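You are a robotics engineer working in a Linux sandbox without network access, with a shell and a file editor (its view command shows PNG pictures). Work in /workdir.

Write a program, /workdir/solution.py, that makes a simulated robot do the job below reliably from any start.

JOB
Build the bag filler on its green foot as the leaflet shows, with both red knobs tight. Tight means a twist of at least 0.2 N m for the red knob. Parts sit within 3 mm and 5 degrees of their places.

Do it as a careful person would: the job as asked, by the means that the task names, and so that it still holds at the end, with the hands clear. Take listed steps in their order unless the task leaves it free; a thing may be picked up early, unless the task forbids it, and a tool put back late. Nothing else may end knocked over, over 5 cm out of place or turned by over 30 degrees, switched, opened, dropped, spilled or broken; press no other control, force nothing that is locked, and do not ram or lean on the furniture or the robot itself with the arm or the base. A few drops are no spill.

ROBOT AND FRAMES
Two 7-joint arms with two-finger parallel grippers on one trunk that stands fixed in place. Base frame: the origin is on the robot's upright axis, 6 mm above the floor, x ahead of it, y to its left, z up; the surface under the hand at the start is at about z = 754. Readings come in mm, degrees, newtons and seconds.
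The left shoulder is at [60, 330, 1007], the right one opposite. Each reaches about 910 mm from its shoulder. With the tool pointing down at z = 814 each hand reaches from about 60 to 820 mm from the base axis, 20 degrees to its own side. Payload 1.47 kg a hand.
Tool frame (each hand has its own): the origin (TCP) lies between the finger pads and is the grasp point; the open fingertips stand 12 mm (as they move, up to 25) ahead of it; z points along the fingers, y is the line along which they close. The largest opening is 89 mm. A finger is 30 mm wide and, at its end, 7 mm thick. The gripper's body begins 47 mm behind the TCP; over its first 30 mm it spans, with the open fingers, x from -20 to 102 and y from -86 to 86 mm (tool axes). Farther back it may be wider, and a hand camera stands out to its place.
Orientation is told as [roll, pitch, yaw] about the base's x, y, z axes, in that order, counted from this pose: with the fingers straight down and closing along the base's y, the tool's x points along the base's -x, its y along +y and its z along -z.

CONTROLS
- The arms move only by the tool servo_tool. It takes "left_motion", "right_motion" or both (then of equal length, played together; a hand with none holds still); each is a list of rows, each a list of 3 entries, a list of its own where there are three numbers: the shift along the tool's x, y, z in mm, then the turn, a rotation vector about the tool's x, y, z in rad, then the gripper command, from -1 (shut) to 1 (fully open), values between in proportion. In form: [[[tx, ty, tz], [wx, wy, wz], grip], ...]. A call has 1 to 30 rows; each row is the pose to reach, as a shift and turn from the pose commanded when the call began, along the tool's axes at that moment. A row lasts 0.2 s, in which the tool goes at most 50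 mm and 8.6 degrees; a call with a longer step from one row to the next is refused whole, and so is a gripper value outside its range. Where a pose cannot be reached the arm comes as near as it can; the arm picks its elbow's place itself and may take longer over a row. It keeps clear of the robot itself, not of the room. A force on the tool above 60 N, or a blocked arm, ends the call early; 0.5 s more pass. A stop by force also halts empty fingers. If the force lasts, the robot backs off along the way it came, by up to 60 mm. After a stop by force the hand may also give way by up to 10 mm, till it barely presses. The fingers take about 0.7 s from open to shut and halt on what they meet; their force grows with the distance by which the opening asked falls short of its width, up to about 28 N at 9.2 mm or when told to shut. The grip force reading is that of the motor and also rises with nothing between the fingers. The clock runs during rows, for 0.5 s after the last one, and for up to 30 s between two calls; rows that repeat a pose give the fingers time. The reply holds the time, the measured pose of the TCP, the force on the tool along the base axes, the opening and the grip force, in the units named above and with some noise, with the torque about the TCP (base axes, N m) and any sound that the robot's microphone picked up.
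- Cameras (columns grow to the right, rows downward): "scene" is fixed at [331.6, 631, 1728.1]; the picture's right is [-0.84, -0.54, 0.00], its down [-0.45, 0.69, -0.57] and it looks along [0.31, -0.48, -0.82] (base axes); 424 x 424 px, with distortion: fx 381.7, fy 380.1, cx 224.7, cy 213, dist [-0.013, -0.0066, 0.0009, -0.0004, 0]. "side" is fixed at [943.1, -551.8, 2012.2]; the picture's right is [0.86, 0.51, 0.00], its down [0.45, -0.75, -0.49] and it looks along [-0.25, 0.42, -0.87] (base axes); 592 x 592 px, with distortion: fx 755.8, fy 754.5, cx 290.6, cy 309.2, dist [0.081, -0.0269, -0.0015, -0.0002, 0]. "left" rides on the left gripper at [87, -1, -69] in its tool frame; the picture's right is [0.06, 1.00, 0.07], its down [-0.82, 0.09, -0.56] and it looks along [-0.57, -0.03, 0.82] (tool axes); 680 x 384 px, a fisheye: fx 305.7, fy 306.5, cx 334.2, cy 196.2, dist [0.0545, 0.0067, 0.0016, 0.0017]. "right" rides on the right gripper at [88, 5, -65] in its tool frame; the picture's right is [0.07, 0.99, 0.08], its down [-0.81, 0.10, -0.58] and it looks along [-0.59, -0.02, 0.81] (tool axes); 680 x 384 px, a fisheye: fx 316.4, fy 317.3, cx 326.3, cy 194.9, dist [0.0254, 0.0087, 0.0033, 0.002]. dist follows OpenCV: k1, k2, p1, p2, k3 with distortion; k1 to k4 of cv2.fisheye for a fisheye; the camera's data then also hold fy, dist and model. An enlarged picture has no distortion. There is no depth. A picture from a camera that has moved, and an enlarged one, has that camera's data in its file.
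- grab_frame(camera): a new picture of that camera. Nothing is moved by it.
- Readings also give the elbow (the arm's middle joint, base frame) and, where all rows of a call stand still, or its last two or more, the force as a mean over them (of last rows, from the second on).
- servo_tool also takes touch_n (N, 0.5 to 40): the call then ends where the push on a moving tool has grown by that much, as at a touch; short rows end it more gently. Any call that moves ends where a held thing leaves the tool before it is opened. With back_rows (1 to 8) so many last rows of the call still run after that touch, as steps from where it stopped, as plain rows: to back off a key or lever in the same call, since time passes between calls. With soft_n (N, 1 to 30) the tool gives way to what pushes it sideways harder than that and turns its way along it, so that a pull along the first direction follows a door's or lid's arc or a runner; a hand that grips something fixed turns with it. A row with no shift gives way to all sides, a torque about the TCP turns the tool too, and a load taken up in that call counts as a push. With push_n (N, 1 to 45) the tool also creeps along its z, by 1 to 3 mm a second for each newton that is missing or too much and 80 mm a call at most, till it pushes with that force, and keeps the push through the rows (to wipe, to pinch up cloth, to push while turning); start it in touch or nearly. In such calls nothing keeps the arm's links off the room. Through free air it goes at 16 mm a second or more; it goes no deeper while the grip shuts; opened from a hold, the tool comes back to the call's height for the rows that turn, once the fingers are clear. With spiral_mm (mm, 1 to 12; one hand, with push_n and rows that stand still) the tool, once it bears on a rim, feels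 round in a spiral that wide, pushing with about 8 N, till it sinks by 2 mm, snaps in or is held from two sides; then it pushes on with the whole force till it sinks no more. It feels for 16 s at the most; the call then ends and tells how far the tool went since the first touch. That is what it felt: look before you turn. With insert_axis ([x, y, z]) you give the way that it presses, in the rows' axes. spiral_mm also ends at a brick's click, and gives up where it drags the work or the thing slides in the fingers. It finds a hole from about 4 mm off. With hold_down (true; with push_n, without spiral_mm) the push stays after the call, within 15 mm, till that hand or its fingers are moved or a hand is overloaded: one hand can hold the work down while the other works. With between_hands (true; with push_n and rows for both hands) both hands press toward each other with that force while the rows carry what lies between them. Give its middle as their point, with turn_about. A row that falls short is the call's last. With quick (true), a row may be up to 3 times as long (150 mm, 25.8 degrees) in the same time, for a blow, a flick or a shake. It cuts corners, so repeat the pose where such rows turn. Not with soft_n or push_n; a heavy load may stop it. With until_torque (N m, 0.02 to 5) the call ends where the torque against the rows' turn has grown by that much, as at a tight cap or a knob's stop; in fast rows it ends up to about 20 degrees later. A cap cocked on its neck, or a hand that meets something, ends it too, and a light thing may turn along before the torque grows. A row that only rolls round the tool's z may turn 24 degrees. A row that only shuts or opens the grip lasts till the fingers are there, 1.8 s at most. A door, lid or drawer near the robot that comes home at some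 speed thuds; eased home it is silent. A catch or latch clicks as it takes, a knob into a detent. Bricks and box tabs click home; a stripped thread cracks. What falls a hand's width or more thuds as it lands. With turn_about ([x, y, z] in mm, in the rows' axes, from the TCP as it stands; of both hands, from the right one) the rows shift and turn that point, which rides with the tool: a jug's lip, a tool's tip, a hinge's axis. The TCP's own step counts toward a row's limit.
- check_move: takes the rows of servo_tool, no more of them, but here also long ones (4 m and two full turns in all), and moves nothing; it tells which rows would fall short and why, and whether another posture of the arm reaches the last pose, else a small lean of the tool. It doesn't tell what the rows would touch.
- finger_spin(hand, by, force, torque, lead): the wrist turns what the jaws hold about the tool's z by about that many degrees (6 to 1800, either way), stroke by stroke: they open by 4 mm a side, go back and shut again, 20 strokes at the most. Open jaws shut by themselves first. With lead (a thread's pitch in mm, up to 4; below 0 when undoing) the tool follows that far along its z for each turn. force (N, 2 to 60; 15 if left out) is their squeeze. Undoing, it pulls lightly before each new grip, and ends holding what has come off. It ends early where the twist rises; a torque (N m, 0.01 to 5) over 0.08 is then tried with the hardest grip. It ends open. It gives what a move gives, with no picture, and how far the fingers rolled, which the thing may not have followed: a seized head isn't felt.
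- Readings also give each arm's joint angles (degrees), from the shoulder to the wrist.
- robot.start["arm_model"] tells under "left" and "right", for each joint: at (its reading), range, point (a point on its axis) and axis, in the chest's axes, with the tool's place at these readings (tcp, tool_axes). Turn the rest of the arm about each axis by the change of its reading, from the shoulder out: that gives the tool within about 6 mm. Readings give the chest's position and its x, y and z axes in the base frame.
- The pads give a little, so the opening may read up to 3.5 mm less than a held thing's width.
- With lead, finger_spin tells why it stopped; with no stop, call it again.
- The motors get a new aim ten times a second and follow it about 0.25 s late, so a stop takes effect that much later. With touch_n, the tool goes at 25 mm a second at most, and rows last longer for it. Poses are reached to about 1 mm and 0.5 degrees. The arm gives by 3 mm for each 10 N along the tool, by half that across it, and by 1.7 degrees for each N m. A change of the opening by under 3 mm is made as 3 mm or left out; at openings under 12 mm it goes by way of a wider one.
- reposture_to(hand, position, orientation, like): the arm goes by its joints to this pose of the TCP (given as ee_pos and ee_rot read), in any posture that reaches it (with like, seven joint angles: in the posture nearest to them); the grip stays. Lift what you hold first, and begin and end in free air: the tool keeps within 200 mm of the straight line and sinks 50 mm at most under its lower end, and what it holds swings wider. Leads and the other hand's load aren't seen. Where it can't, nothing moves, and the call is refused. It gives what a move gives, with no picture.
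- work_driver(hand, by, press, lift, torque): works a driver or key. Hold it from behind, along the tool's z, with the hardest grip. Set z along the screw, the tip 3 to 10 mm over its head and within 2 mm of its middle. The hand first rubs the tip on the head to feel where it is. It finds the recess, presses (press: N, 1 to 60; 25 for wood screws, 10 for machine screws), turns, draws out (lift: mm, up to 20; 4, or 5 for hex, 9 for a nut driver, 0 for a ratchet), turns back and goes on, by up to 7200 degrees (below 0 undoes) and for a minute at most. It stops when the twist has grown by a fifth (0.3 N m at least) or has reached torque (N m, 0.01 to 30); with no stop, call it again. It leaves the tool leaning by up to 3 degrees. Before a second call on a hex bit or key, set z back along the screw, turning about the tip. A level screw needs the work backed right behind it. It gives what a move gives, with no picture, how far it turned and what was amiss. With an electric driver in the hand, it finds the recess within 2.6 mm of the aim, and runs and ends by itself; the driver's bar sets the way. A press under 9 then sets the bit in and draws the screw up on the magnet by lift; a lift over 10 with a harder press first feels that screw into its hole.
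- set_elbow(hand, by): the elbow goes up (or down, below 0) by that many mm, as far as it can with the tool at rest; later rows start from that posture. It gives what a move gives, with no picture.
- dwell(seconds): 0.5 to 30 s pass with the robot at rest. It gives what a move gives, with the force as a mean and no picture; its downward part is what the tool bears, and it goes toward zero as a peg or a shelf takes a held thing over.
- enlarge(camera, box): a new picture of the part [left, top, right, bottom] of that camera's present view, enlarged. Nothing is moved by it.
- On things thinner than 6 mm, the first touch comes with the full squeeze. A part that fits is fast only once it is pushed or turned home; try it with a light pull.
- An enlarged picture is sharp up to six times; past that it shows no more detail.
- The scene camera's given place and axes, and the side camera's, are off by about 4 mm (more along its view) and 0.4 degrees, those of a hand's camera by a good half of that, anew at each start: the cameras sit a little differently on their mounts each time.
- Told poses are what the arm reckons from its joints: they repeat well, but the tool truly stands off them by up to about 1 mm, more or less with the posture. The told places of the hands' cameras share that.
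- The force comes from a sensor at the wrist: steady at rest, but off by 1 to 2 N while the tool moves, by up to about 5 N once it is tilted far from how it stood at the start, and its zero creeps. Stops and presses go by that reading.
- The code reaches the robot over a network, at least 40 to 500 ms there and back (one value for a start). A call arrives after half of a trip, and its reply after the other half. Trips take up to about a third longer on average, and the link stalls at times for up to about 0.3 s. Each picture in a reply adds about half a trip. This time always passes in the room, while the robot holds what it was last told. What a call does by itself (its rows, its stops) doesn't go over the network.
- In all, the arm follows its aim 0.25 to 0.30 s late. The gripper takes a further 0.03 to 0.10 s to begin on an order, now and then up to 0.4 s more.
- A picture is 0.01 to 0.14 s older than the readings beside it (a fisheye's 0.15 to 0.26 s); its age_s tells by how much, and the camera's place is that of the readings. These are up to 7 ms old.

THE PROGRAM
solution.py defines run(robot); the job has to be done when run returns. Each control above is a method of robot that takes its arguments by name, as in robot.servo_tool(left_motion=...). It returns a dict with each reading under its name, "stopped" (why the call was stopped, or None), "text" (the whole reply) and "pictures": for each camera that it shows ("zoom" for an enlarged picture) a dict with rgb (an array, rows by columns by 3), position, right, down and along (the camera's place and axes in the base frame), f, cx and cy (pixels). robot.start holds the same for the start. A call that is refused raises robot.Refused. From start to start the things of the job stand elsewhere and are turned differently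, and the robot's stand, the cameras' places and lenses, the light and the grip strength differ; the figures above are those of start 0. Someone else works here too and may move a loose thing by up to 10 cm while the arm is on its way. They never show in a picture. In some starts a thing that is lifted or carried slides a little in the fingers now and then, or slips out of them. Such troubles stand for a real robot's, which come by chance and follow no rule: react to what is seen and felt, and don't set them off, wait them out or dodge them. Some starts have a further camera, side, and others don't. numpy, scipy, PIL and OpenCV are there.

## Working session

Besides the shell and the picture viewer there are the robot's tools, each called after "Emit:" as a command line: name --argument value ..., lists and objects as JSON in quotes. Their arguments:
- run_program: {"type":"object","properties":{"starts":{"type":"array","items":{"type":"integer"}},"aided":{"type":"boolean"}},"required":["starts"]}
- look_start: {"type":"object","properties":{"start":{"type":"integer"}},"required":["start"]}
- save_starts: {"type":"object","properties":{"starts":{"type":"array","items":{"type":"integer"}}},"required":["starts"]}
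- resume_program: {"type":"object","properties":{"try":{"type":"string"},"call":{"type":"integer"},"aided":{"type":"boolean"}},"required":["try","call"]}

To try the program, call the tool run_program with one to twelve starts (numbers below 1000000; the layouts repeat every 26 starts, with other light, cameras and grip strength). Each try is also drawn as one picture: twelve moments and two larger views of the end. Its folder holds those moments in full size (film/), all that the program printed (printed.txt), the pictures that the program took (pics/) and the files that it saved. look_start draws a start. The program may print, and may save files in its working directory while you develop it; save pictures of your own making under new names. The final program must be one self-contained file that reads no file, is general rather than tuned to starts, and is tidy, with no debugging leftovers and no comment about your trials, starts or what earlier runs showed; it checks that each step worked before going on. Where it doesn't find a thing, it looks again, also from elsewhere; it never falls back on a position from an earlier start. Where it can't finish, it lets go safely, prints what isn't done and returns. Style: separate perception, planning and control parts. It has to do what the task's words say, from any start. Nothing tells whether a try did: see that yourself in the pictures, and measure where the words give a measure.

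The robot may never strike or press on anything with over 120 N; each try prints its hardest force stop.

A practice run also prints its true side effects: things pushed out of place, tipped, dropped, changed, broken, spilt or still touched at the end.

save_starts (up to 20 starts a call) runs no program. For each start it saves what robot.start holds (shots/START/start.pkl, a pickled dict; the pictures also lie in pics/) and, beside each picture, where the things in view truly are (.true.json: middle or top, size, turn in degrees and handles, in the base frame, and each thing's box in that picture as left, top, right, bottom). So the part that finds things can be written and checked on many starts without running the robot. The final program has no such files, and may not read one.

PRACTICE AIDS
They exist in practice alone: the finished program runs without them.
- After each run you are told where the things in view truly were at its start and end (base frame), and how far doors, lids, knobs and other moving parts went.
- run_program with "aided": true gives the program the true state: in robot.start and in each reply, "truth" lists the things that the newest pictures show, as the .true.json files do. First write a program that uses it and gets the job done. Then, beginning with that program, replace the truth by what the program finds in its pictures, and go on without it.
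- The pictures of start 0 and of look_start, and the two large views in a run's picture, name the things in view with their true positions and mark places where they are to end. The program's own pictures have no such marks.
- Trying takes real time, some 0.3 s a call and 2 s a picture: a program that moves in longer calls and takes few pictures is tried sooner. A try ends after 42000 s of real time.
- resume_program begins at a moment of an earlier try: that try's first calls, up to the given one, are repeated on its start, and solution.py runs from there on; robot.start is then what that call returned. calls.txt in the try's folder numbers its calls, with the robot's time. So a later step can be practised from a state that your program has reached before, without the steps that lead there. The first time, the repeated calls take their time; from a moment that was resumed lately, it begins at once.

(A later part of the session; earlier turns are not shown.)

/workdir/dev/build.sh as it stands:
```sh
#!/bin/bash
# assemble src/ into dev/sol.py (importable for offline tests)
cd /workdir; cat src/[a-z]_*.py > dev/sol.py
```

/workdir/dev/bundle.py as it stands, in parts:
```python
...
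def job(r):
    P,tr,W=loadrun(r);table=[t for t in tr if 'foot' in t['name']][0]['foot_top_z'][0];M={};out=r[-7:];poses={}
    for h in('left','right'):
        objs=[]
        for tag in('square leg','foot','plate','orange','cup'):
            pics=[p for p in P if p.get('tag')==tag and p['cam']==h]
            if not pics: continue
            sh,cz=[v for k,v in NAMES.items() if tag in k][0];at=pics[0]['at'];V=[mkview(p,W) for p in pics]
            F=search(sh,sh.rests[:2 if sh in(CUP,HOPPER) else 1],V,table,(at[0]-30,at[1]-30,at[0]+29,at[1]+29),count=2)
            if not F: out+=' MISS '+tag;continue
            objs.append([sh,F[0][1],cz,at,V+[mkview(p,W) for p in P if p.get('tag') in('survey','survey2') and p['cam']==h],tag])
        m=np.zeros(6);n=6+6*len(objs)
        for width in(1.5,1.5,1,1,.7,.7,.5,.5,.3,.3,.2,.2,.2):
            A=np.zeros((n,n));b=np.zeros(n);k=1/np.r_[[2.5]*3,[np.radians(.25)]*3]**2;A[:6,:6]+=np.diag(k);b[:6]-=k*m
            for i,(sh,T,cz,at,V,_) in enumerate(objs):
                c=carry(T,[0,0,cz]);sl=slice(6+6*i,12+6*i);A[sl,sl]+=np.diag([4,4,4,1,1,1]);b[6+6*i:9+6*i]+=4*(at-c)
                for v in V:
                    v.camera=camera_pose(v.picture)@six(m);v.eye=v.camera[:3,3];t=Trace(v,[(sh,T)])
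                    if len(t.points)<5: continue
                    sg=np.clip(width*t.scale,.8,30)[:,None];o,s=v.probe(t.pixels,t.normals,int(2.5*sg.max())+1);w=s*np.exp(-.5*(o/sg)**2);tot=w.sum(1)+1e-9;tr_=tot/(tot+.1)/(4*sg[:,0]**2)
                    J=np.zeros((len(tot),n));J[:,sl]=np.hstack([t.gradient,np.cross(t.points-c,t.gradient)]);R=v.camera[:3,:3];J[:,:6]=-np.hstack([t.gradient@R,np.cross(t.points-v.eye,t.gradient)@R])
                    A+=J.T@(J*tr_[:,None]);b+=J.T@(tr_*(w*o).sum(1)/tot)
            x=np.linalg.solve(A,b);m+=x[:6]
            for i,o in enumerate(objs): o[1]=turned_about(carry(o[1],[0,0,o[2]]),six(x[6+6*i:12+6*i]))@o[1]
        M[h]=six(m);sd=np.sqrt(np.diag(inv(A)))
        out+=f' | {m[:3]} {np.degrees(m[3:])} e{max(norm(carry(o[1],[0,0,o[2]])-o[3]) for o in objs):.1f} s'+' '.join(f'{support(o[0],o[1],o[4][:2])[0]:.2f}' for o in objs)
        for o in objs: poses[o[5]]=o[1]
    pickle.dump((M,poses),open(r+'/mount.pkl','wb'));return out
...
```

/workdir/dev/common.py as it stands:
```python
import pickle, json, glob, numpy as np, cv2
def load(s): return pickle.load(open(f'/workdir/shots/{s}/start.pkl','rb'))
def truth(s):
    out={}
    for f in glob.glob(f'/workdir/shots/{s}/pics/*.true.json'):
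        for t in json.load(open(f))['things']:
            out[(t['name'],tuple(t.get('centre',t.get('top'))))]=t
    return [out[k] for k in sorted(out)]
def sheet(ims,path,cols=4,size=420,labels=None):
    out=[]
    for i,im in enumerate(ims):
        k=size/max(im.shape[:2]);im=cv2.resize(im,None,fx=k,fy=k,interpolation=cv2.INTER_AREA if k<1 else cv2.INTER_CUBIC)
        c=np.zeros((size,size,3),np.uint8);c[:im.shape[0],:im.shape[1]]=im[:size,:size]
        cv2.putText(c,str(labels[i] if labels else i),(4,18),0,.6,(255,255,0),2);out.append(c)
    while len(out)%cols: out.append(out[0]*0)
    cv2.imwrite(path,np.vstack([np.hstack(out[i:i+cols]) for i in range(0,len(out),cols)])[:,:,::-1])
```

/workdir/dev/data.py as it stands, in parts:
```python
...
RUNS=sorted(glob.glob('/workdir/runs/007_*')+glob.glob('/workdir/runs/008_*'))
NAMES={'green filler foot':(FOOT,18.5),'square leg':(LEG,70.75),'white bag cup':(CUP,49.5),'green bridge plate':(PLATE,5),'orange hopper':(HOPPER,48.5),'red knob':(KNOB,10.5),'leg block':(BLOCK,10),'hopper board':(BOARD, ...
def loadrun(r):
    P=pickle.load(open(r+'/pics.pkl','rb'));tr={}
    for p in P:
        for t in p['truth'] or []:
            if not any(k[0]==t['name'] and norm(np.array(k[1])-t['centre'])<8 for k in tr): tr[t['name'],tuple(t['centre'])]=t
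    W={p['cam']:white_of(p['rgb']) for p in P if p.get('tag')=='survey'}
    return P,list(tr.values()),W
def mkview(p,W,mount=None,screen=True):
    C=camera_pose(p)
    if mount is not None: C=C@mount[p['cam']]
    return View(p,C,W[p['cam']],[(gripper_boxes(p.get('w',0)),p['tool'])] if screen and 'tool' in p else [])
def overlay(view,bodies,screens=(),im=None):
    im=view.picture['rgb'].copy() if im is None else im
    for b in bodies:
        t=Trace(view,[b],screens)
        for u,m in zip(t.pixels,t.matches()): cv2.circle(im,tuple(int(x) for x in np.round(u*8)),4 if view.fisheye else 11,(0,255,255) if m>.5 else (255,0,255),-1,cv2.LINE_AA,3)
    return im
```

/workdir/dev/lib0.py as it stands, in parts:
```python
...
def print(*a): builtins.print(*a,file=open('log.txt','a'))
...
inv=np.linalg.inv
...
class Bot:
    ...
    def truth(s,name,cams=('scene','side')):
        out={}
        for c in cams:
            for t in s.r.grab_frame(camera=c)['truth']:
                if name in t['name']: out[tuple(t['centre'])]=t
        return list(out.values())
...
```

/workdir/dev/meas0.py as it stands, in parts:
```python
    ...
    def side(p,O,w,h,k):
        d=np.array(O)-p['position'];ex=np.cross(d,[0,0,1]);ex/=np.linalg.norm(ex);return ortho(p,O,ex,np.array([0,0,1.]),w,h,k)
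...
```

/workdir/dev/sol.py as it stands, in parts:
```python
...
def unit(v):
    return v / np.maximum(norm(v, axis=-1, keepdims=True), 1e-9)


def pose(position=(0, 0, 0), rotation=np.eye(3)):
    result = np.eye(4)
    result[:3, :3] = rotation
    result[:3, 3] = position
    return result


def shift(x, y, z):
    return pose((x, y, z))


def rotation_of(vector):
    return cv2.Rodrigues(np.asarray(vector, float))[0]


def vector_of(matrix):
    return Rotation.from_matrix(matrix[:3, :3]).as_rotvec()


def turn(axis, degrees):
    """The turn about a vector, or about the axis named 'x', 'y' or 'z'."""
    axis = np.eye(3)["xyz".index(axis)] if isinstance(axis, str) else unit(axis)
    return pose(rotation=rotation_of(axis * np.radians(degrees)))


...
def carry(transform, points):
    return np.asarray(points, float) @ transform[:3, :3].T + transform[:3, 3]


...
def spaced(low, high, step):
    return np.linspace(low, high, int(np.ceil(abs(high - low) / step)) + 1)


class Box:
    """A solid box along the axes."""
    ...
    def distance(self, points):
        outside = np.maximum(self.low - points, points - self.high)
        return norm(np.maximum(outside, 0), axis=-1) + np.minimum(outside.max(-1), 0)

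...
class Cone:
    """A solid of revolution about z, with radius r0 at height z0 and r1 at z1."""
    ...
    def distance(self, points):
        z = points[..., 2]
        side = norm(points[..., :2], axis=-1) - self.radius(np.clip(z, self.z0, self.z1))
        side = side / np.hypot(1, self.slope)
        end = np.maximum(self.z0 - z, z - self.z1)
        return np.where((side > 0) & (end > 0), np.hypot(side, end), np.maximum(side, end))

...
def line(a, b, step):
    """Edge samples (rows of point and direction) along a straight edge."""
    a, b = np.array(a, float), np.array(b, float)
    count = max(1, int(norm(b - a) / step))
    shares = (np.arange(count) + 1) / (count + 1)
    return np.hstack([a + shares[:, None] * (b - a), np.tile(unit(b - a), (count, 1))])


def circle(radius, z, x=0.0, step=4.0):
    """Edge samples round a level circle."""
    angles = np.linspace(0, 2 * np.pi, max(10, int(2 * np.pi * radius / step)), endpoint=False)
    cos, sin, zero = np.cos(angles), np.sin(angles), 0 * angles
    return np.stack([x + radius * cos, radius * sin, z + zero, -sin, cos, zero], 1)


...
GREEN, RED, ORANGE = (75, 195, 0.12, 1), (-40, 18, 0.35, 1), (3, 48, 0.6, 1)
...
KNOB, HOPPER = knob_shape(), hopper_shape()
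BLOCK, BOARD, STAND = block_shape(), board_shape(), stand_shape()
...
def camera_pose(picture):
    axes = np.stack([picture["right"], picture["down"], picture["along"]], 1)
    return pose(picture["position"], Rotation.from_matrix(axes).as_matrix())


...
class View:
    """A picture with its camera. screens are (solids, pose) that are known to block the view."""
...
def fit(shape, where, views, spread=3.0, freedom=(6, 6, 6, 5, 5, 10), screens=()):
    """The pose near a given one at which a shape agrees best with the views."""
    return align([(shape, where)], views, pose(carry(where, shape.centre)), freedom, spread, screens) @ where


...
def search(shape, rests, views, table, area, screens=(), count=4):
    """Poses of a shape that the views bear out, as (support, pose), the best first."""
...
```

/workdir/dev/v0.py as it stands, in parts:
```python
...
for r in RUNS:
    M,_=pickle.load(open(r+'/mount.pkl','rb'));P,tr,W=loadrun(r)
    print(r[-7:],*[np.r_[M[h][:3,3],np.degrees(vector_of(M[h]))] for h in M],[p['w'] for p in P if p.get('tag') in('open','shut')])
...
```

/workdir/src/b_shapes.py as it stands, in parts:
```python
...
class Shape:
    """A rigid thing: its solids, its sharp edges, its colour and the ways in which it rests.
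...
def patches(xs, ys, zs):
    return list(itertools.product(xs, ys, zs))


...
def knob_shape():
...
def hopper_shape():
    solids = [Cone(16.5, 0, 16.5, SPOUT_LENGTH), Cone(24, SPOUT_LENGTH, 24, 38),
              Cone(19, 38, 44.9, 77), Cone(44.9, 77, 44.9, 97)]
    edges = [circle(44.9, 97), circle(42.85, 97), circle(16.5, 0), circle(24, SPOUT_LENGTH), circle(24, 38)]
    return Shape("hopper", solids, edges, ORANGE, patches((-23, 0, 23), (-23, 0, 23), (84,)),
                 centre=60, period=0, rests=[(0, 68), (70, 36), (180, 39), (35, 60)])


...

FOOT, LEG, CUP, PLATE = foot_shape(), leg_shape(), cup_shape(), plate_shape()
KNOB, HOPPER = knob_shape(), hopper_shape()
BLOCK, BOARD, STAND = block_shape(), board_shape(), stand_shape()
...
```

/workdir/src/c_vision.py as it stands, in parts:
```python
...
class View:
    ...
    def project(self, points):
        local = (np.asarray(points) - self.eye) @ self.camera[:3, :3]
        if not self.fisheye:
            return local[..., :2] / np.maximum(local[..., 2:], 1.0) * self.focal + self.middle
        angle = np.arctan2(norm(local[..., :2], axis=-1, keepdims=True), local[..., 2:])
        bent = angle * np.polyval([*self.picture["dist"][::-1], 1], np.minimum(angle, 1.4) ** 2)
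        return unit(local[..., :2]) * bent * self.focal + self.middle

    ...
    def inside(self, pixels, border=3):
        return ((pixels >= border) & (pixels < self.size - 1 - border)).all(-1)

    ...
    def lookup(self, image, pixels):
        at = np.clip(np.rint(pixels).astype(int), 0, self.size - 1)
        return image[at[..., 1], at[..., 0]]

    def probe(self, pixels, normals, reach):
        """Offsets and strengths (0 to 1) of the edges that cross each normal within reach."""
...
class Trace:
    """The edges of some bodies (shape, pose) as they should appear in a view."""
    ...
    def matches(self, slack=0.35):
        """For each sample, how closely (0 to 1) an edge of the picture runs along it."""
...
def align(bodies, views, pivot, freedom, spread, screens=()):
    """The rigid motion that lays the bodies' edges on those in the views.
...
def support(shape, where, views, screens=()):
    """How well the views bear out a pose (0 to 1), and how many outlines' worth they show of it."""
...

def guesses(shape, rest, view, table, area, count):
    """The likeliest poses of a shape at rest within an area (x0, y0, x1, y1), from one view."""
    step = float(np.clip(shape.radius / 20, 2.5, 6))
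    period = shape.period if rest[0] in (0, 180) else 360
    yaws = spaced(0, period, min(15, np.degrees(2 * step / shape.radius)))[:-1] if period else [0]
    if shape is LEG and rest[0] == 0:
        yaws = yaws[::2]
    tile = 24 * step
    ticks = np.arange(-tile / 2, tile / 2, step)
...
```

```bash
cd /workdir/dev && cat > fing1.py <<'E'
from data import *
from scipy.optimize import least_squares
def six(v): return pose(v[:3],rotation_of(np.radians(v[3:6])))
def edges(q,tag):
    if tag=='open':
        E=[((15,q[0],-3),(15,q[0],9)),((15,47,q[1]),(15,51.5,q[1])),((-11,44.7,q[2]),(11,44.7,q[2])),((q[3],44.7,-22),(q[3],44.7,5))]
    else:
        E=[((15,q[4],8),(15,q[4],22)),((15,1.8,q[5]),(15,5.5,q[5])),((10,q[6],-10),(10,q[6],9)),((10,7.5,q[7]),(10,12,q[7]))]
    return np.array([np.array(e,float)*(1,s,1) for e in E for s in(1,-1)])
q=np.array([52.1,10.9,9.5,-15,6.1,23.2,12.8,11.5])
I=[]
for r in RUNS:
    P,tr,W=loadrun(r);M,_=pickle.load(open(r+'/mount.pkl','rb'))
    for h in M:
        V=[mkview(p,W,screen=False) for p in P if p.get('tag') in('open','shut') and p['cam']==h]
        for v in V: v.C=inv(v.picture['tool'])@v.camera;del v.hsv
        m=np.r_[M[h][:3,3],np.degrees(vector_of(M[h]))];I.append(dict(V=V,m0=m,m=m.copy(),name=r[-7:]+h))
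def setm(v,m): v.camera=v.C@six(m);v.eye=v.camera[:3,3]
def measure(i,width):
    i['rays']=[]
    for v in i['V']:
        setm(v,i['m']);out=[]
        for a,b in edges(q,v.picture['tag']):
            X=a+np.linspace(0,1,12)[:,None]*(b-a);u=v.project(X);n=np.tile(unit(u[-1]-u[0])[::-1]*(-1,1),(12,1));sg=width*v.focal[0]/110
            o,s=v.probe(u,n,int(2.5*sg)+1);w=s**4*np.exp(-.5*(o/sg)**2);k=w.argmax(1);p=u+n*o[np.arange(12),k][:,None]
            out.append((np.c_[(p-v.middle)/v.focal,np.ones(12)],(w.max(1)>.02)&v.inside(u)))
        i['rays'].append((np.array([o[0] for o in out]),np.array([o[1] for o in out])))
def res1(i,q,m):
    out=[]
    for v,(rays,ok) in zip(i['V'],i['rays']):
        E=carry(inv(v.C@six(m)),edges(q,v.picture['tag']));n=unit(np.cross(E[:,0],E[:,1]));out.append(np.einsum('enk,ek->en',unit(rays),n)*110*ok)
    return np.concatenate(out)
def prior(m,m0):
    D=inv(six(m0))@six(m);return np.r_[(carry(D,[0,0,260])-[0,0,260])/[.5,.5,.8],np.degrees(vector_of(D))/.1]
for width in(1.2,.5,.3):
    for i in I: measure(i,width)
    x=np.r_[q,np.concatenate([i['m'] for i in I])];n1=16*12+6
    S=np.zeros((n1*len(I),len(x)));S[:,:8]=1
    for k in range(len(I)): S[n1*k:n1*k+n1,8+6*k:14+6*k]=1
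    f=lambda x:np.concatenate([np.r_[res1(i,x[:8],x[8+6*k:14+6*k]).ravel()/.1,prior(x[8+6*k:14+6*k],i['m0'])] for k,i in enumerate(I)])
    x=least_squares(f,x,jac_sparsity=S,loss='soft_l1',x_scale='jac',max_nfev=40).x;q=x[:8]
    for k,i in enumerate(I): i['m']=x[8+6*k:14+6*k]
    R=np.array([np.median(res1(i,q,i['m']),1) for i in I]);print(q,'\n',R.mean(0),R.std(0))
D=[]
for i in I:
    m=least_squares(lambda m:np.r_[res1(i,q,m).ravel()/.1,m/[2,2,4,.2,.2,.2]],i['m'],loss='soft_l1').x;d=inv(six(i['m0']))@six(m)
    D.append(np.r_[carry(d,[0,0,260])-[0,0,260],np.degrees(vector_of(d)),m]);i['mf']=m
print(np.mean(D,0),'\n',np.std(D,0),'\n',np.abs(D).max(0))
print(np.array([i['V'][0].C[:3,3] for i in I]).min(0),np.array([i['V'][0].C[:3,3] for i in I]).max(0))
E
time python fing1.py
```

```text
[ 51.86  10.51  11.35 -15.45   6.12  22.65  12.66  10.58] 
 [ 0.01  0.   -0.    0.01 -0.    0.    0.01  0.01  0.01  0.   -0.   -0.   -0.02 -0.02  0.02 -0.  ] [0.03 0.04 0.05 0.03 0.03 0.04 0.02 0.02 0.05 0.05 0.04 0.05 0.06 0.07 0.16 0.12]
[ 51.89  10.56  11.37 -15.4    6.12  22.71  12.67  10.63] 
 [ 0.01  0.   -0.    0.01  0.   -0.    0.    0.    0.01  0.   -0.   -0.   -0.01 -0.02  0.01 -0.  ] [0.03 0.03 0.04 0.04 0.03 0.03 0.02 0.02 0.05 0.05 0.04 0.05 0.06 0.06 0.15 0.12]
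[ 51.89  10.56  11.37 -15.4    6.12  22.71  12.67  10.63] 
 [ 0.01  0.   -0.    0.01  0.   -0.    0.    0.    0.01  0.   -0.   -0.   -0.01 -0.02  0.01 -0.  ] [0.03 0.03 0.04 0.04 0.03 0.03 0.02 0.02 0.05 0.05 0.04 0.05 0.06 0.06 0.15 0.12]
[-0.06  0.2   0.31  0.05 -0.13  0.04  0.14 -0.15  0.05 -0.01 -0.09  0.05] 
 [0.51 0.61 0.41 0.24 0.19 0.09 1.09 1.33 2.79 0.25 0.17 0.14] 
 [1.1  1.35 1.13 0.6  0.62 0.29 3.15 3.14 7.69 0.61 0.39 0.32]
[ 83.29  -6.63 -70.45] [ 94.09   4.72 -64.41]
real	0m9.899s
user	0m9.093s
sys	0m0.752s
```

```bash
cd /workdir && python - <<'E'
s=open('src/b_shapes.py').read()
s=s.replace('''FOOT, LEG, CUP, PLATE =''','''def fingers_shape():
    """The outline of the wide open fingers in the tool frame, with the fingers on its one side."""
    ends = np.array([((15, 51.89, -3), (15, 51.89, 9)), ((15, 51.5, 10.56), (15, 47, 10.56)),
                     ((11, 44.7, 11.37), (-11, 44.7, 11.37)), ((-15.4, 44.7, 5), (-15.4, 44.7, -22))])
    edges = [line(a, b, norm(b - a) / 10) for a, b in [*ends, *ends[:, ::-1] * (1, -1, 1)]]
    return Shape("fingers", [Box((-20, -86, -77), (20, 86, -47))], edges)


FOOT, LEG, CUP, PLATE =''').replace("KNOB, HOPPER = knob_shape(), hopper_shape()","KNOB, HOPPER, FINGERS = knob_shape(), hopper_shape(), fingers_shape()")
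open('src/b_shapes.py','w').write(s)
s=open('src/c_vision.py').read()
s=s.replace('''def guesses(''','''def mount_error(view, tool):
    """How a hand camera sits off its told place, from a view of its open fingers; None if unclear."""
    trace = Trace(view, [(FINGERS, tool)])
    aside = 0.7 * trace.scale[:, None] * trace.normals
    offsets = np.array(patches(spaced(-7, 7, 0.5), spaced(-7, 7, 0.5), spaced(-12, 12, 1))) @ view.camera[:3, :3].T
    pixels, light = view.project(trace.points + offsets[:, None]), np.log(view.hsv[..., 2] + 20)
    contrast = np.minimum(view.lookup(light, pixels + aside) - view.lookup(light, pixels - aside), 0.6).mean(1)
    seen = pose(offsets[contrast.argmax()]) @ tool
    seen = align([(FINGERS, seen)], [view], view.camera, (2, 2, 4, 0.01, 0.01, 0.2), 0.6) @ seen
    if Trace(view, [(FINGERS, seen)]).matches().mean() < 0.75:
        return None
    return inv(view.camera) @ tool @ inv(seen) @ view.camera


def guesses(''')
open('src/c_vision.py','w').write(s)
E
dev/build.sh; cd dev; cat > fing2.py <<'E'
from data import *
D=[]
for r in RUNS:
    P,tr,W=loadrun(r);M,_=pickle.load(open(r+'/mount.pkl','rb'));F={}
    for p in P:
        if p.get('tag')=='open':
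            t=time.time();m=mount_error(mkview(p,W,screen=False),p['tool'])
            if m is None: print(r,p['cam'],'none');continue
            d=inv(M[p['cam']])@m;D.append(np.r_[carry(d,[0,0,260])-[0,0,260],np.degrees(vector_of(d)),time.time()-t]);F[p['cam']]=m
    pickle.dump(F,open(r+'/fmount.pkl','wb'))
print(np.mean(D,0),'\n',np.std(D,0),'\n',np.abs(D).max(0));print(repr(p['right'].tolist()))
E
python fing2.py
```

```text
[ 0.13  0.18  0.32  0.06 -0.05  0.01  0.15] 
 [0.38 0.46 0.39 0.16 0.13 0.09 0.02] 
 [1.1  1.3  1.1  0.38 0.29 0.21 0.24]
[0.7329, -0.5962, 0.3277]
```

```bash
cd /workdir/dev; cat > v1.py <<'E'
from data import *
ims=[]
for r in RUNS[5:11]:
    P,tr,W=loadrun(r);M,_=pickle.load(open(r+'/mount.pkl','rb'))
    V=[mkview(p,W,M) for p in P if p.get('tag')=='knob'];at=V[0].picture['at']
    best=max([fit(KNOB,pose(at-[0,0,10.5])@turn('z',y),V,1.5,(1,1,.3,1,1,10)) for y in(0,12,24)],key=lambda T:support(KNOB,T,V)[0])
    print(support(KNOB,best,V),carry(best,[0,0,10.5])-at)
    for v in V:
        u=v.project(at).astype(int);k=int(24*v.focal[0]/norm(at-v.eye));ims.append(overlay(v,[(KNOB,best)])[u[1]-k:u[1]+k,u[0]-k:u[0]+k])
sheet(ims,'z.jpg',4,340)
P=pickle.load(open('../runs/005_start13/pics.pkl','rb'));sheet([p['rgb'] for p in P],'z2.jpg',6,260)
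E
python v1.py
```

```text
(np.float64(0.6622619373367956), 2.0) [-0.08  0.58  0.36]
(np.float64(0.668125674410536), 2.0) [0.23 1.53 0.25]
(np.float64(0.6160766979260086), 2.0) [-0.38 -1.77  0.19]
(np.float64(0.6945777583299673), 2.0) [-0.09 -0.47  0.42]
(np.float64(0.6146738348116139), 2.0) [ 0.54 -1.02  0.42]
(np.float64(0.6977147189656205), 2.0) [-0.86 -0.77  0.24]
```

View /workdir/dev/z.jpg

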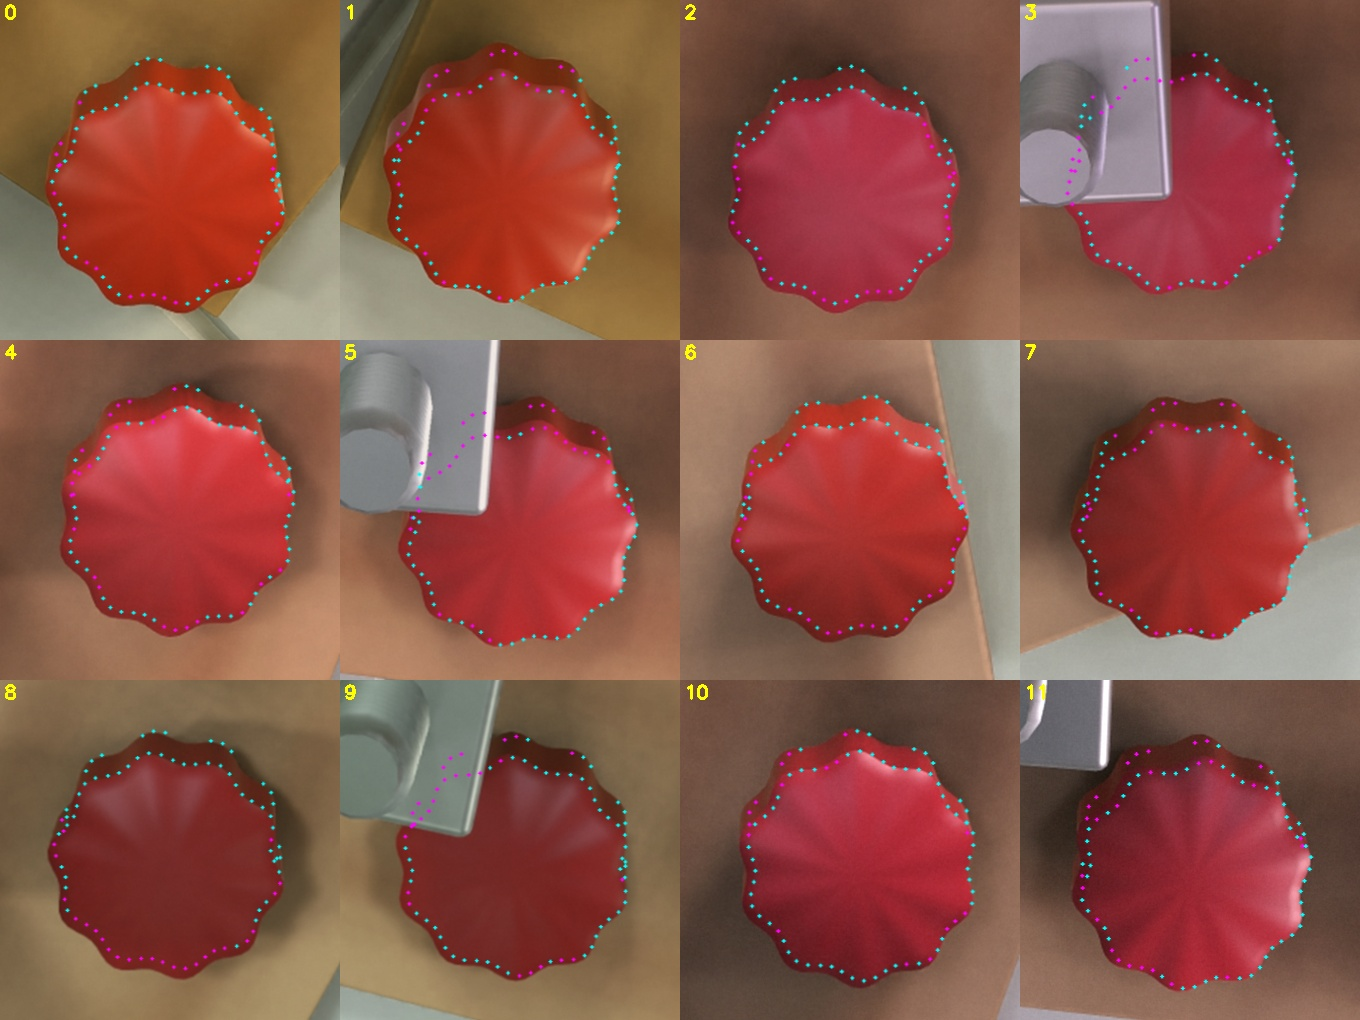

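View /workdir/dev/z2.jpg

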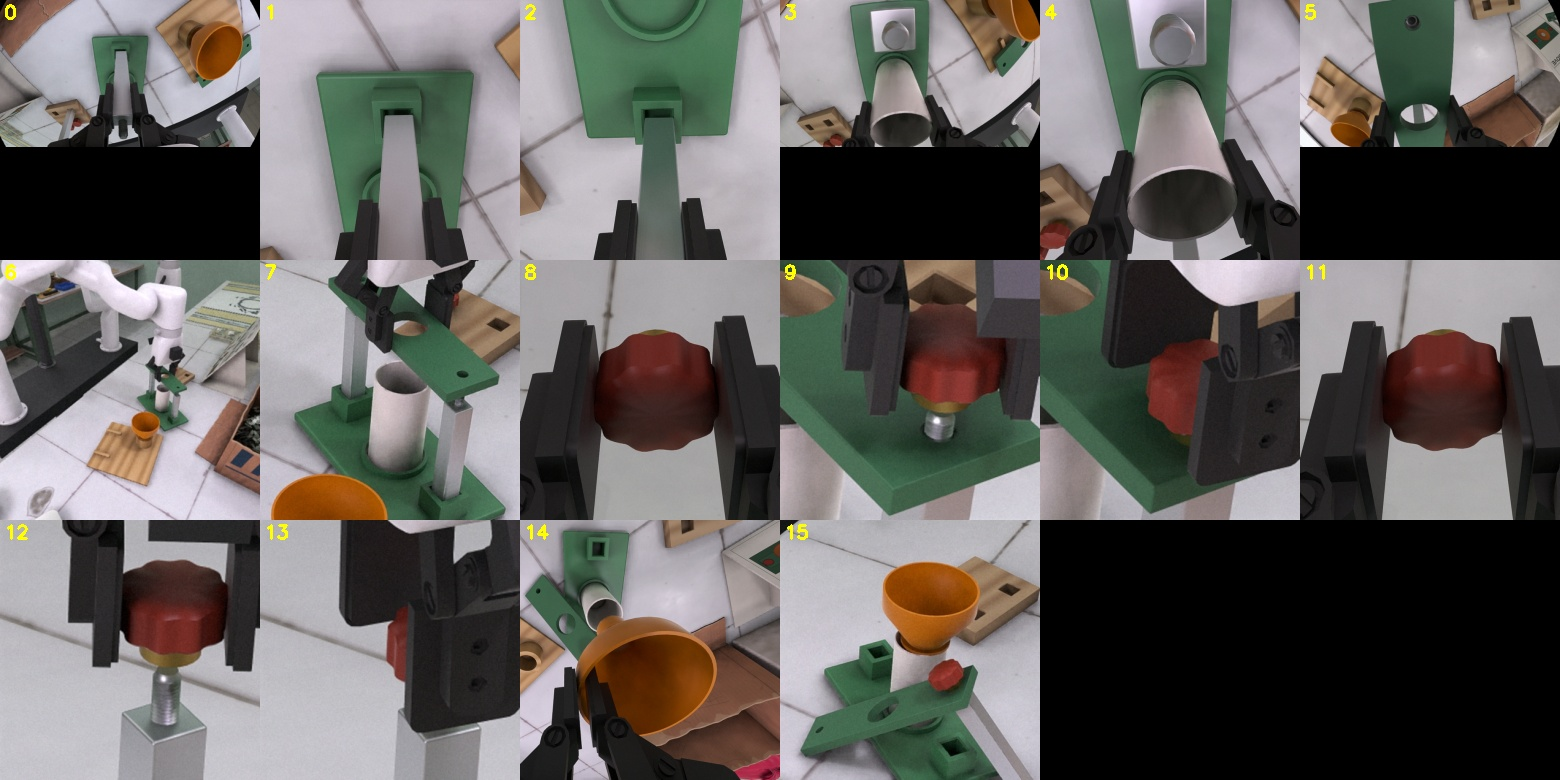

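```bash
cd /workdir/dev; cat > v2.py <<'E'
from data import *
import sol
from scipy.optimize import least_squares
def knob(r,a,z0,z1,rh=9.5):
    angles = np.linspace(0, 2 * np.pi, 60, endpoint=False)
    def lobes(at, z):
        radius = r + a * np.cos(10 * at)
        return np.stack([radius * np.cos(at), radius * np.sin(at), z + 0 * at], 1)
    edges = [np.hstack([lobes(angles, z), unit(lobes(angles + 0.1, z) - lobes(angles - 0.1, z))]) for z in (z0,z1)]
    return Shape("knob", [Cone(rh, 0, rh, z0), Cone(r-.5, z0, r-.5, z1)], edges + [circle(rh, 0)], RED, patches((-7, 0, 7), (-7, 0, 7), (15,)),centre=12, period=36)
D=[]
for r in RUNS[5:15]:
    P,tr,W=loadrun(r);M,_=pickle.load(open(r+'/mount.pkl','rb'))
    V=[mkview(p,W,M) for p in P if p.get('tag')=='knob'];at=V[0].picture['at'];K=knob(15.2,.75,7.5,17)
    D.append((V,max([fit(K,pose(at-[0,0,10.5])@turn('z',y),V,1.5,(1,1,.1,.1,.1,10)) for y in(0,12,24)],key=lambda T:support(K,T,V)[0])))
def score(q,D,fr=(1,1,.01,.01,.01,10)):
    K=knob(*q);s=0
    for V,T in D:
        T=fit(K,T,V,.4,fr)
        for v in V:
            t=Trace(v,[(K,T)]);o,st=v.probe(t.pixels,t.normals,5);s+=(st*np.exp(-.5*(o/t.scale[:,None]/.2)**2)).max(1).mean()
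    return s/len(D)/2
q=np.array([15.2,.75,7.5,17]);b=score(q,D)
for st in(1,1,1,.5,.5):
    for i in range(4):
        for sg in(1,-1):
            p=q.copy();p[i]+=sg*st*[.15,.1,.7,.7][i];s=score(p,D)
            if s>b: q,b=p,s
    print(q,b)
K=knob(*q);ims=[]
for V,T in D[:3]:
    T=fit(K,T,V,.4,(1,1,.01,.01,.01,10))
    for v in V:
        at=v.picture['at'];u=v.project(at).astype(int);k=int(24*v.focal[0]/norm(at-v.eye));ims.append(overlay(v,[(K,T)])[u[1]-k:u[1]+k,u[0]-k:u[0]+k])
P=pickle.load(open('../runs/005_start13/pics.pkl','rb'))
for i in(8,11):
    v=View(P[i],camera_pose(P[i]),np.ones(3))
    T=max([fit(K,P[i]['tool']@shift(0,0,28)@turn('x',180)@turn('z',y),[v],2,(3,3,3,1,1,10)) for y in(0,9,18,27)],key=lambda T:support(K,T,[v])[0]);ims.append(overlay(v,[(K,T)]));print((inv(P[i]['tool'])@T)[:3,3])
for r in RUNS[5:9]:
    P,tr,W=loadrun(r);M,_=pickle.load(open(r+'/mount.pkl','rb'));b=[t for t in tr if 'board' in t['name']][0];c=b['centre']
    V=[mkview(p,W,M) for p in P if p.get('tag') in('orange','plate','survey2') and p['cam']=='right']
    F=search(STAND,STAND.rests,V,b['foot_top_z'][0],(c[0]-90,c[1]-90,c[0]+89,c[1]+89),count=2)
    if F: print(F[0][0],carry(inv(pose(c)@turn('z',b['yaw'])),F[0][1][:3,3]));v=max(V[1:],key=lambda v:support(STAND,F[0][1],[v])[1]);ims.append(overlay(v,[(STAND,F[0][1])]))
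sheet(ims,'z.jpg',4,340)
E
python v2.py
```

```text
[15.35  0.75  6.8  17.7 ] 0.3364063588738805
[15.35  0.65  7.5  18.4 ] 0.42143549151075776
[15.35  0.65  8.2  19.1 ] 0.4500359417872213
[15.28  0.7   8.55 19.1 ] 0.46304003817591627
[15.35  0.7   8.9  19.1 ] 0.46499889414101087
[-2.25  1.31 27.41]
[-1.67  0.89 27.02]
0.37574072463209013 [ 67.8   59.92 -12.52]
0.23586584823806167 [ 48.85  30.62 -15.5 ]
0.295464088933551 [ 58.56  85.21 -11.58]
```

View /workdir/dev/z.jpg

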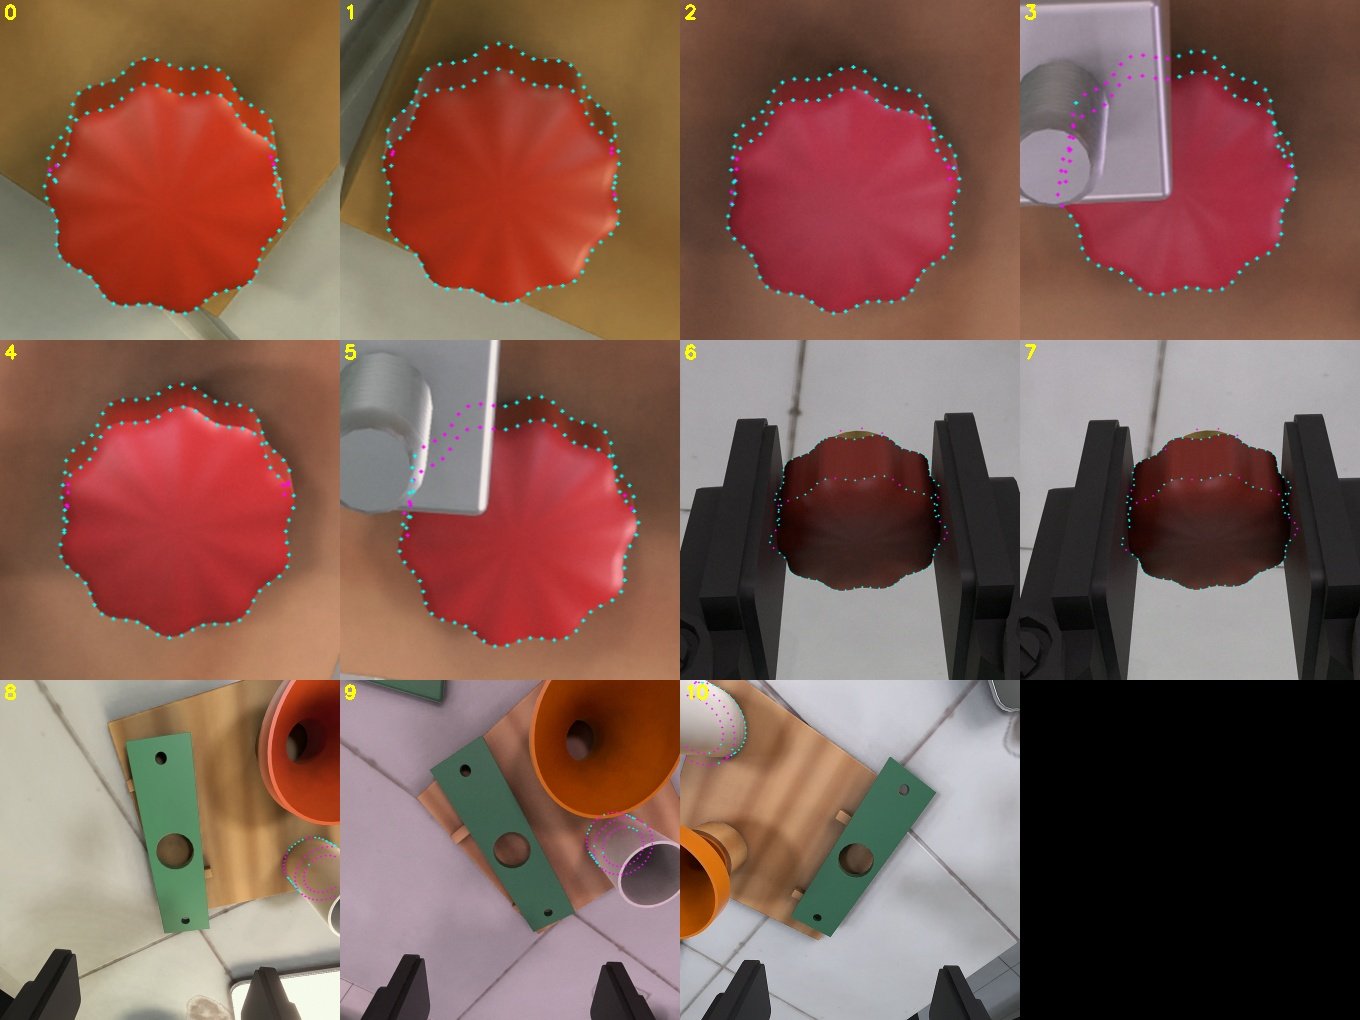

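```bash
cd /workdir/dev; cat > v3.py <<'E'
from data import *
ims=[]
def ortho(v,T,z,h=110,k=2,st=20):
    xs,ys=np.meshgrid(np.arange(2*h*k)/k-h,h-np.arange(2*h*k)/k);uv=v.project(carry(T,np.stack([xs,ys,0*xs+z],-1))).astype(np.float32)
    im=cv2.remap(v.picture['rgb'],uv,None,cv2.INTER_CUBIC);g=im.copy();o=(h%st)*k;g[o::st*k]=g[:,o::st*k]=(0,0,255);g[h*k]=g[:,h*k]=(255,255,0);return cv2.addWeighted(im,.65,g,.35,0)
for r in RUNS:
    P,tr,W=loadrun(r);M,_=pickle.load(open(r+'/mount.pkl','rb'));b=[t for t in tr if 'board' in t['name']][0];c=np.array(b['centre'])
    T=pose(c-[0,0,23])@turn('z',b['yaw']);h=[t for t in tr if 'orange hop' in t['name']][0]
    print(r[-7:],b['tilt'],*[carry(inv(T),[t for t in tr if n in t['name']][0]['centre']).round() for n in('orange hop','bridge','bag cup')])
    if r[-2:] in('26','62','63','42'):
        V=[mkview(p,W,M) for p in P if p.get('tag') in('orange','plate','survey2') and p['cam']=='right'];T=fit(BOARD,T,V,2)
        v=[v for v in V if v.picture['tag']=='orange'];ims+=[ortho(v[0],T,46),ortho(v[1],T,46),ortho([v for v in V if v.picture['tag']=='plate'][0],T,18)]
sheet(ims[:9],'z.jpg',3,440)
E
python v3.py
```

```text
start26 0 [-25.  86.  57.] [ 18. -82.  19.] [93. 17. 57.]
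start32 0 [-48.  44.  59.] [-15. -75.  23.] [48. -0. 57.]
start34 0 [13. 36. 56.] [ 14. -64.  23.] [180.  70.  25.]
start42 0 [-179.  -12.   32.] [ -9. -83.  23.] [27. 65. 58.]
start51 0 [-47.  45.  59.] [ 14. -70.  23.] [49. 26. 57.]
start53 0 [-48.  44.  60.] [ 16. -72.  23.] [67. 59. 58.]
start55 0 [-48.  44.  60.] [ -8. -56.  23.] [48. 30. 58.]
start56 0 [-47.  45.  60.] [ 22. -80.  23.] [58. 85. 58.]
start57 0 [-48.  45.  60.] [-12. -63.  21.] [73. 46. 58.]
start59 0 [-48.  45.  59.] [-15. -49.  20.] [ 29. 131.  49.]
start61 0 [-48.  45.  59.] [  2. -80.  23.] [70. 19. 57.]
start62 0 [-11.  86.  56.] [ -0. -71.  23.] [ 67. 164.  26.]
start63 0 [-55.  99.  56.] [  1. -70.  23.] [ 72. 100.  57.]
start67 0 [-55.  98.  57.] [ 13. -64.  23.] [49.  8. 58.]
start69 0 [-10.  92.  56.] [-28. -62.  21.] [91. 77. 57.]
start74 0 [-88.  74.  58.] [ -0. -70.  23.] [75. 69. 58.]
start76 0 [-145.   41.   32.] [  7. -77.  18.] [  0. 135.  49.]
```

View /workdir/dev/z.jpg

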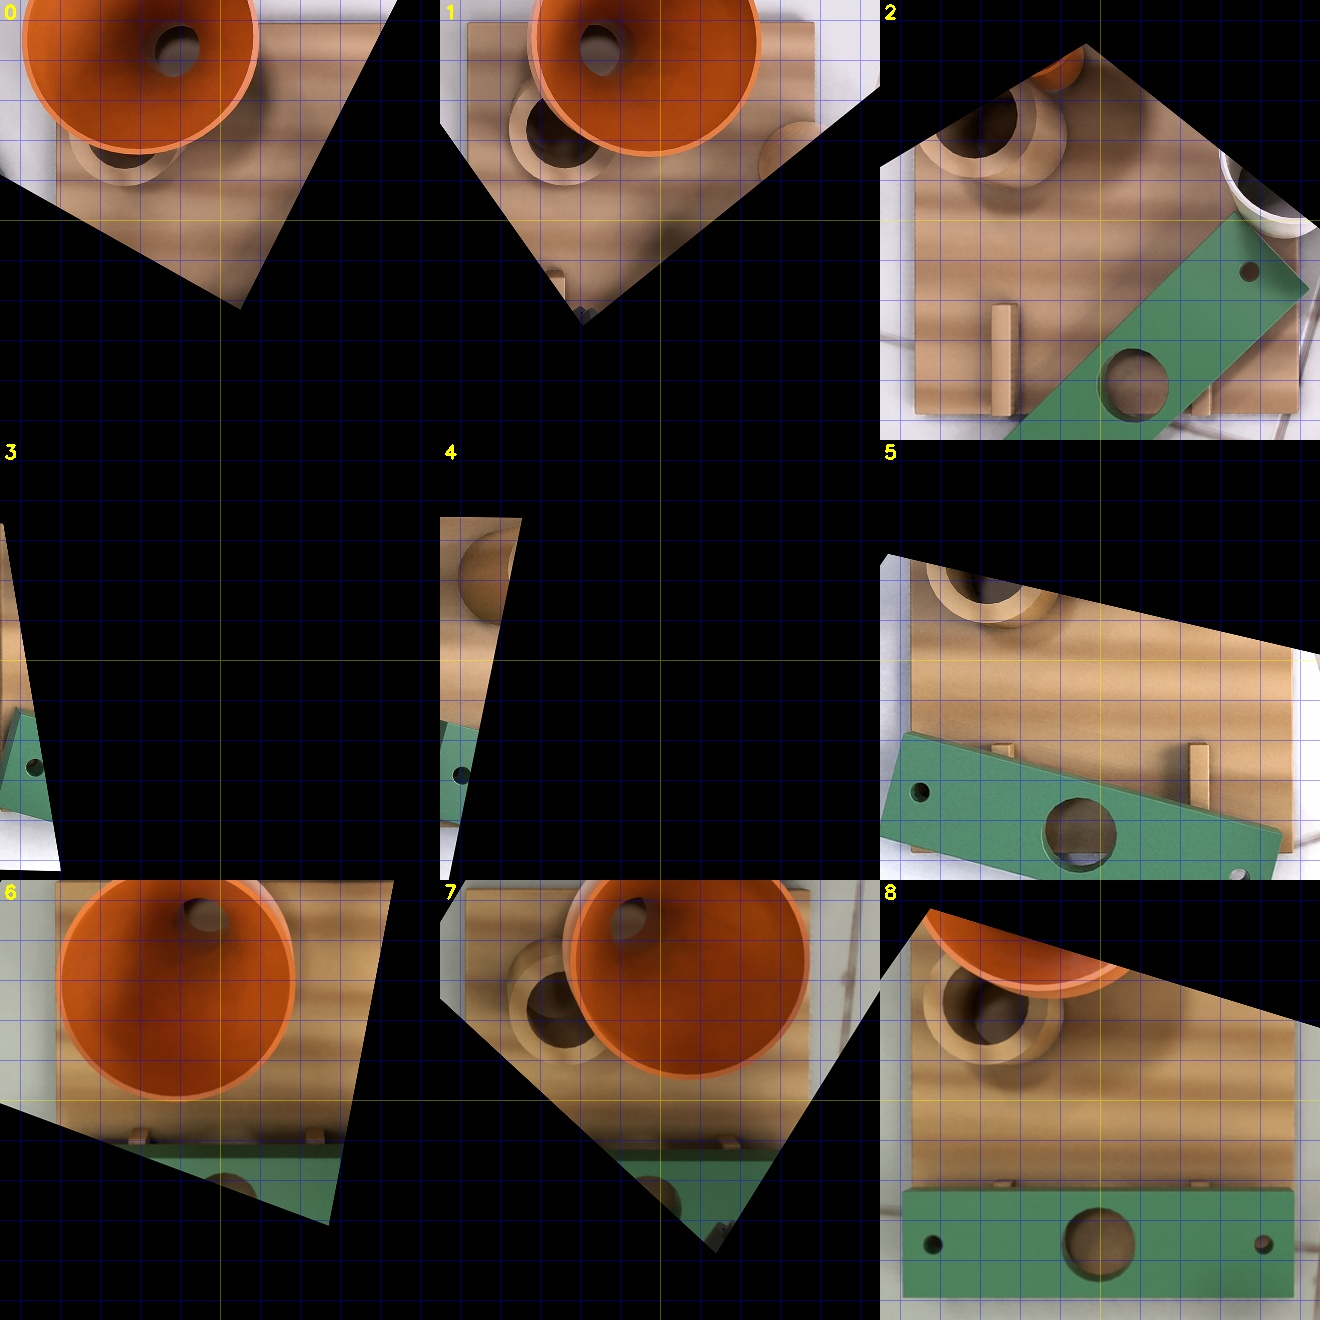

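```bash
cd /workdir/dev; cat > v4.py <<'E'
from data import *
from collections import defaultdict
D=defaultdict(list)
for s in range(26):
    tr=truth(s);parts=[t for t in tr if t['name'] in NAMES and 'board' not in t['name'] and 'block' not in t['name']]
    for o in tr:
        if o['name'] in NAMES or 'size' not in o or 'yaw' not in o or o['size'][0]<40: continue
        T=inv(pose(o['centre'])@turn('z',o['yaw']));B=Box(np.r_[o['size'][:2],999]/-2,np.r_[o['size'][:2],999]/2)
        for p in parts: D[o['name'],p['name']].append(round(float(B.distance(carry(T,p['centre'])))))
for k,v in sorted(D.items()):
    if min(v)<200: print(k,sorted(v)[:8])
print([ [t['size'] for t in truth(s) if t['name'] in('brown carton','bag filler leaflet')] for s in range(0,26,4)])
print(load(0)['arm_model']['left'])
ims=[]
for r in (RUNS[7],RUNS[11]):
    P,tr,W=loadrun(r);M,_=pickle.load(open(r+'/mount.pkl','rb'));b=[t for t in tr if 'leaflet' in t['name']][0];T=pose(np.array(b['centre'])-[0,0,132.5])@turn('z',b['yaw'])
    for p in P:
        if p.get('tag') in('survey','survey2') and p['cam']=='left':
            v=mkview(p,W,M);F=T@shift(0,-96,0)@turn('x',70);k=1.5
            xs,ys=np.meshgrid(np.arange(680)/k-226.67,300-np.arange(480)/k);uv=v.project(carry(F,np.stack([xs,ys,0*xs],-1))).astype(np.float32)
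            im=cv2.remap(p['rgb'],uv,None,cv2.INTER_CUBIC);g=im.copy();g[::30]=g[:,10::30]=(0,0,255);g[450]=g[:,340]=(255,255,0);ims.append(cv2.addWeighted(im,.75,g,.25,0))
cv2.imwrite('z.jpg',np.vstack([np.hstack(ims[:2]),np.hstack(ims[2:])])[:,:,::-1])
E
python v4.py
```

```text
('bag filler leaflet', 'green filler foot') [195, 195, 211, 221, 229, 246, 249, 280]
('bag filler leaflet', 'red knob') [106, 109, 116, 116, 124, 130, 132, 135]
('bag filler leaflet', 'square leg') [47, 61, 66, 68, 69, 73, 75, 89]
[[], [], [[420.0, 193.0, 265.0]], [], [[420.0, 193.0, 265.0]], [], [[420.0, 193.0, 265.0]]]
{'at': [70.94, -31.16, -39.18, 116.1, -18.94, 89.05, -143.62], 'range': [[-175.0, 175.0], [-116.0, 118.0], [-175.0, 175.0], [-3.0, 181.0], [-175.0, 175.0], [-95.0, 178.0], [-175.0, 175.0]], 'point': [[60.0, 330.0, 0.0], [60.0, 330.0, 0.0], [10.5, 473.3, 250.7], [53.2, 451.2, 271.8], [344.9, 267.8, 339.4], [344.9, 267.8, 339.4], [406.0, 222.5, 242.4]], 'axis': [[0.0, 0.0, -1.0], [0.9452, 0.3266, 0.0], [0.169, -0.489, -0.8558], [0.5561, 0.7641, -0.3268], [-0.8051, 0.593, 0.0164], [0.593, 0.8052, -0.0025], [0.0012, 0.0021, 1.0]], 'slides': [False, False, False, False, False, False, False], 'tcp': [405.8, 222.2, 92.6], 'tool_axes': [[-1.0, -0.0003, 0.0012], [-0.0003, 1.0, -0.0021], [-0.0012, -0.0021, -1.0]]}
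```

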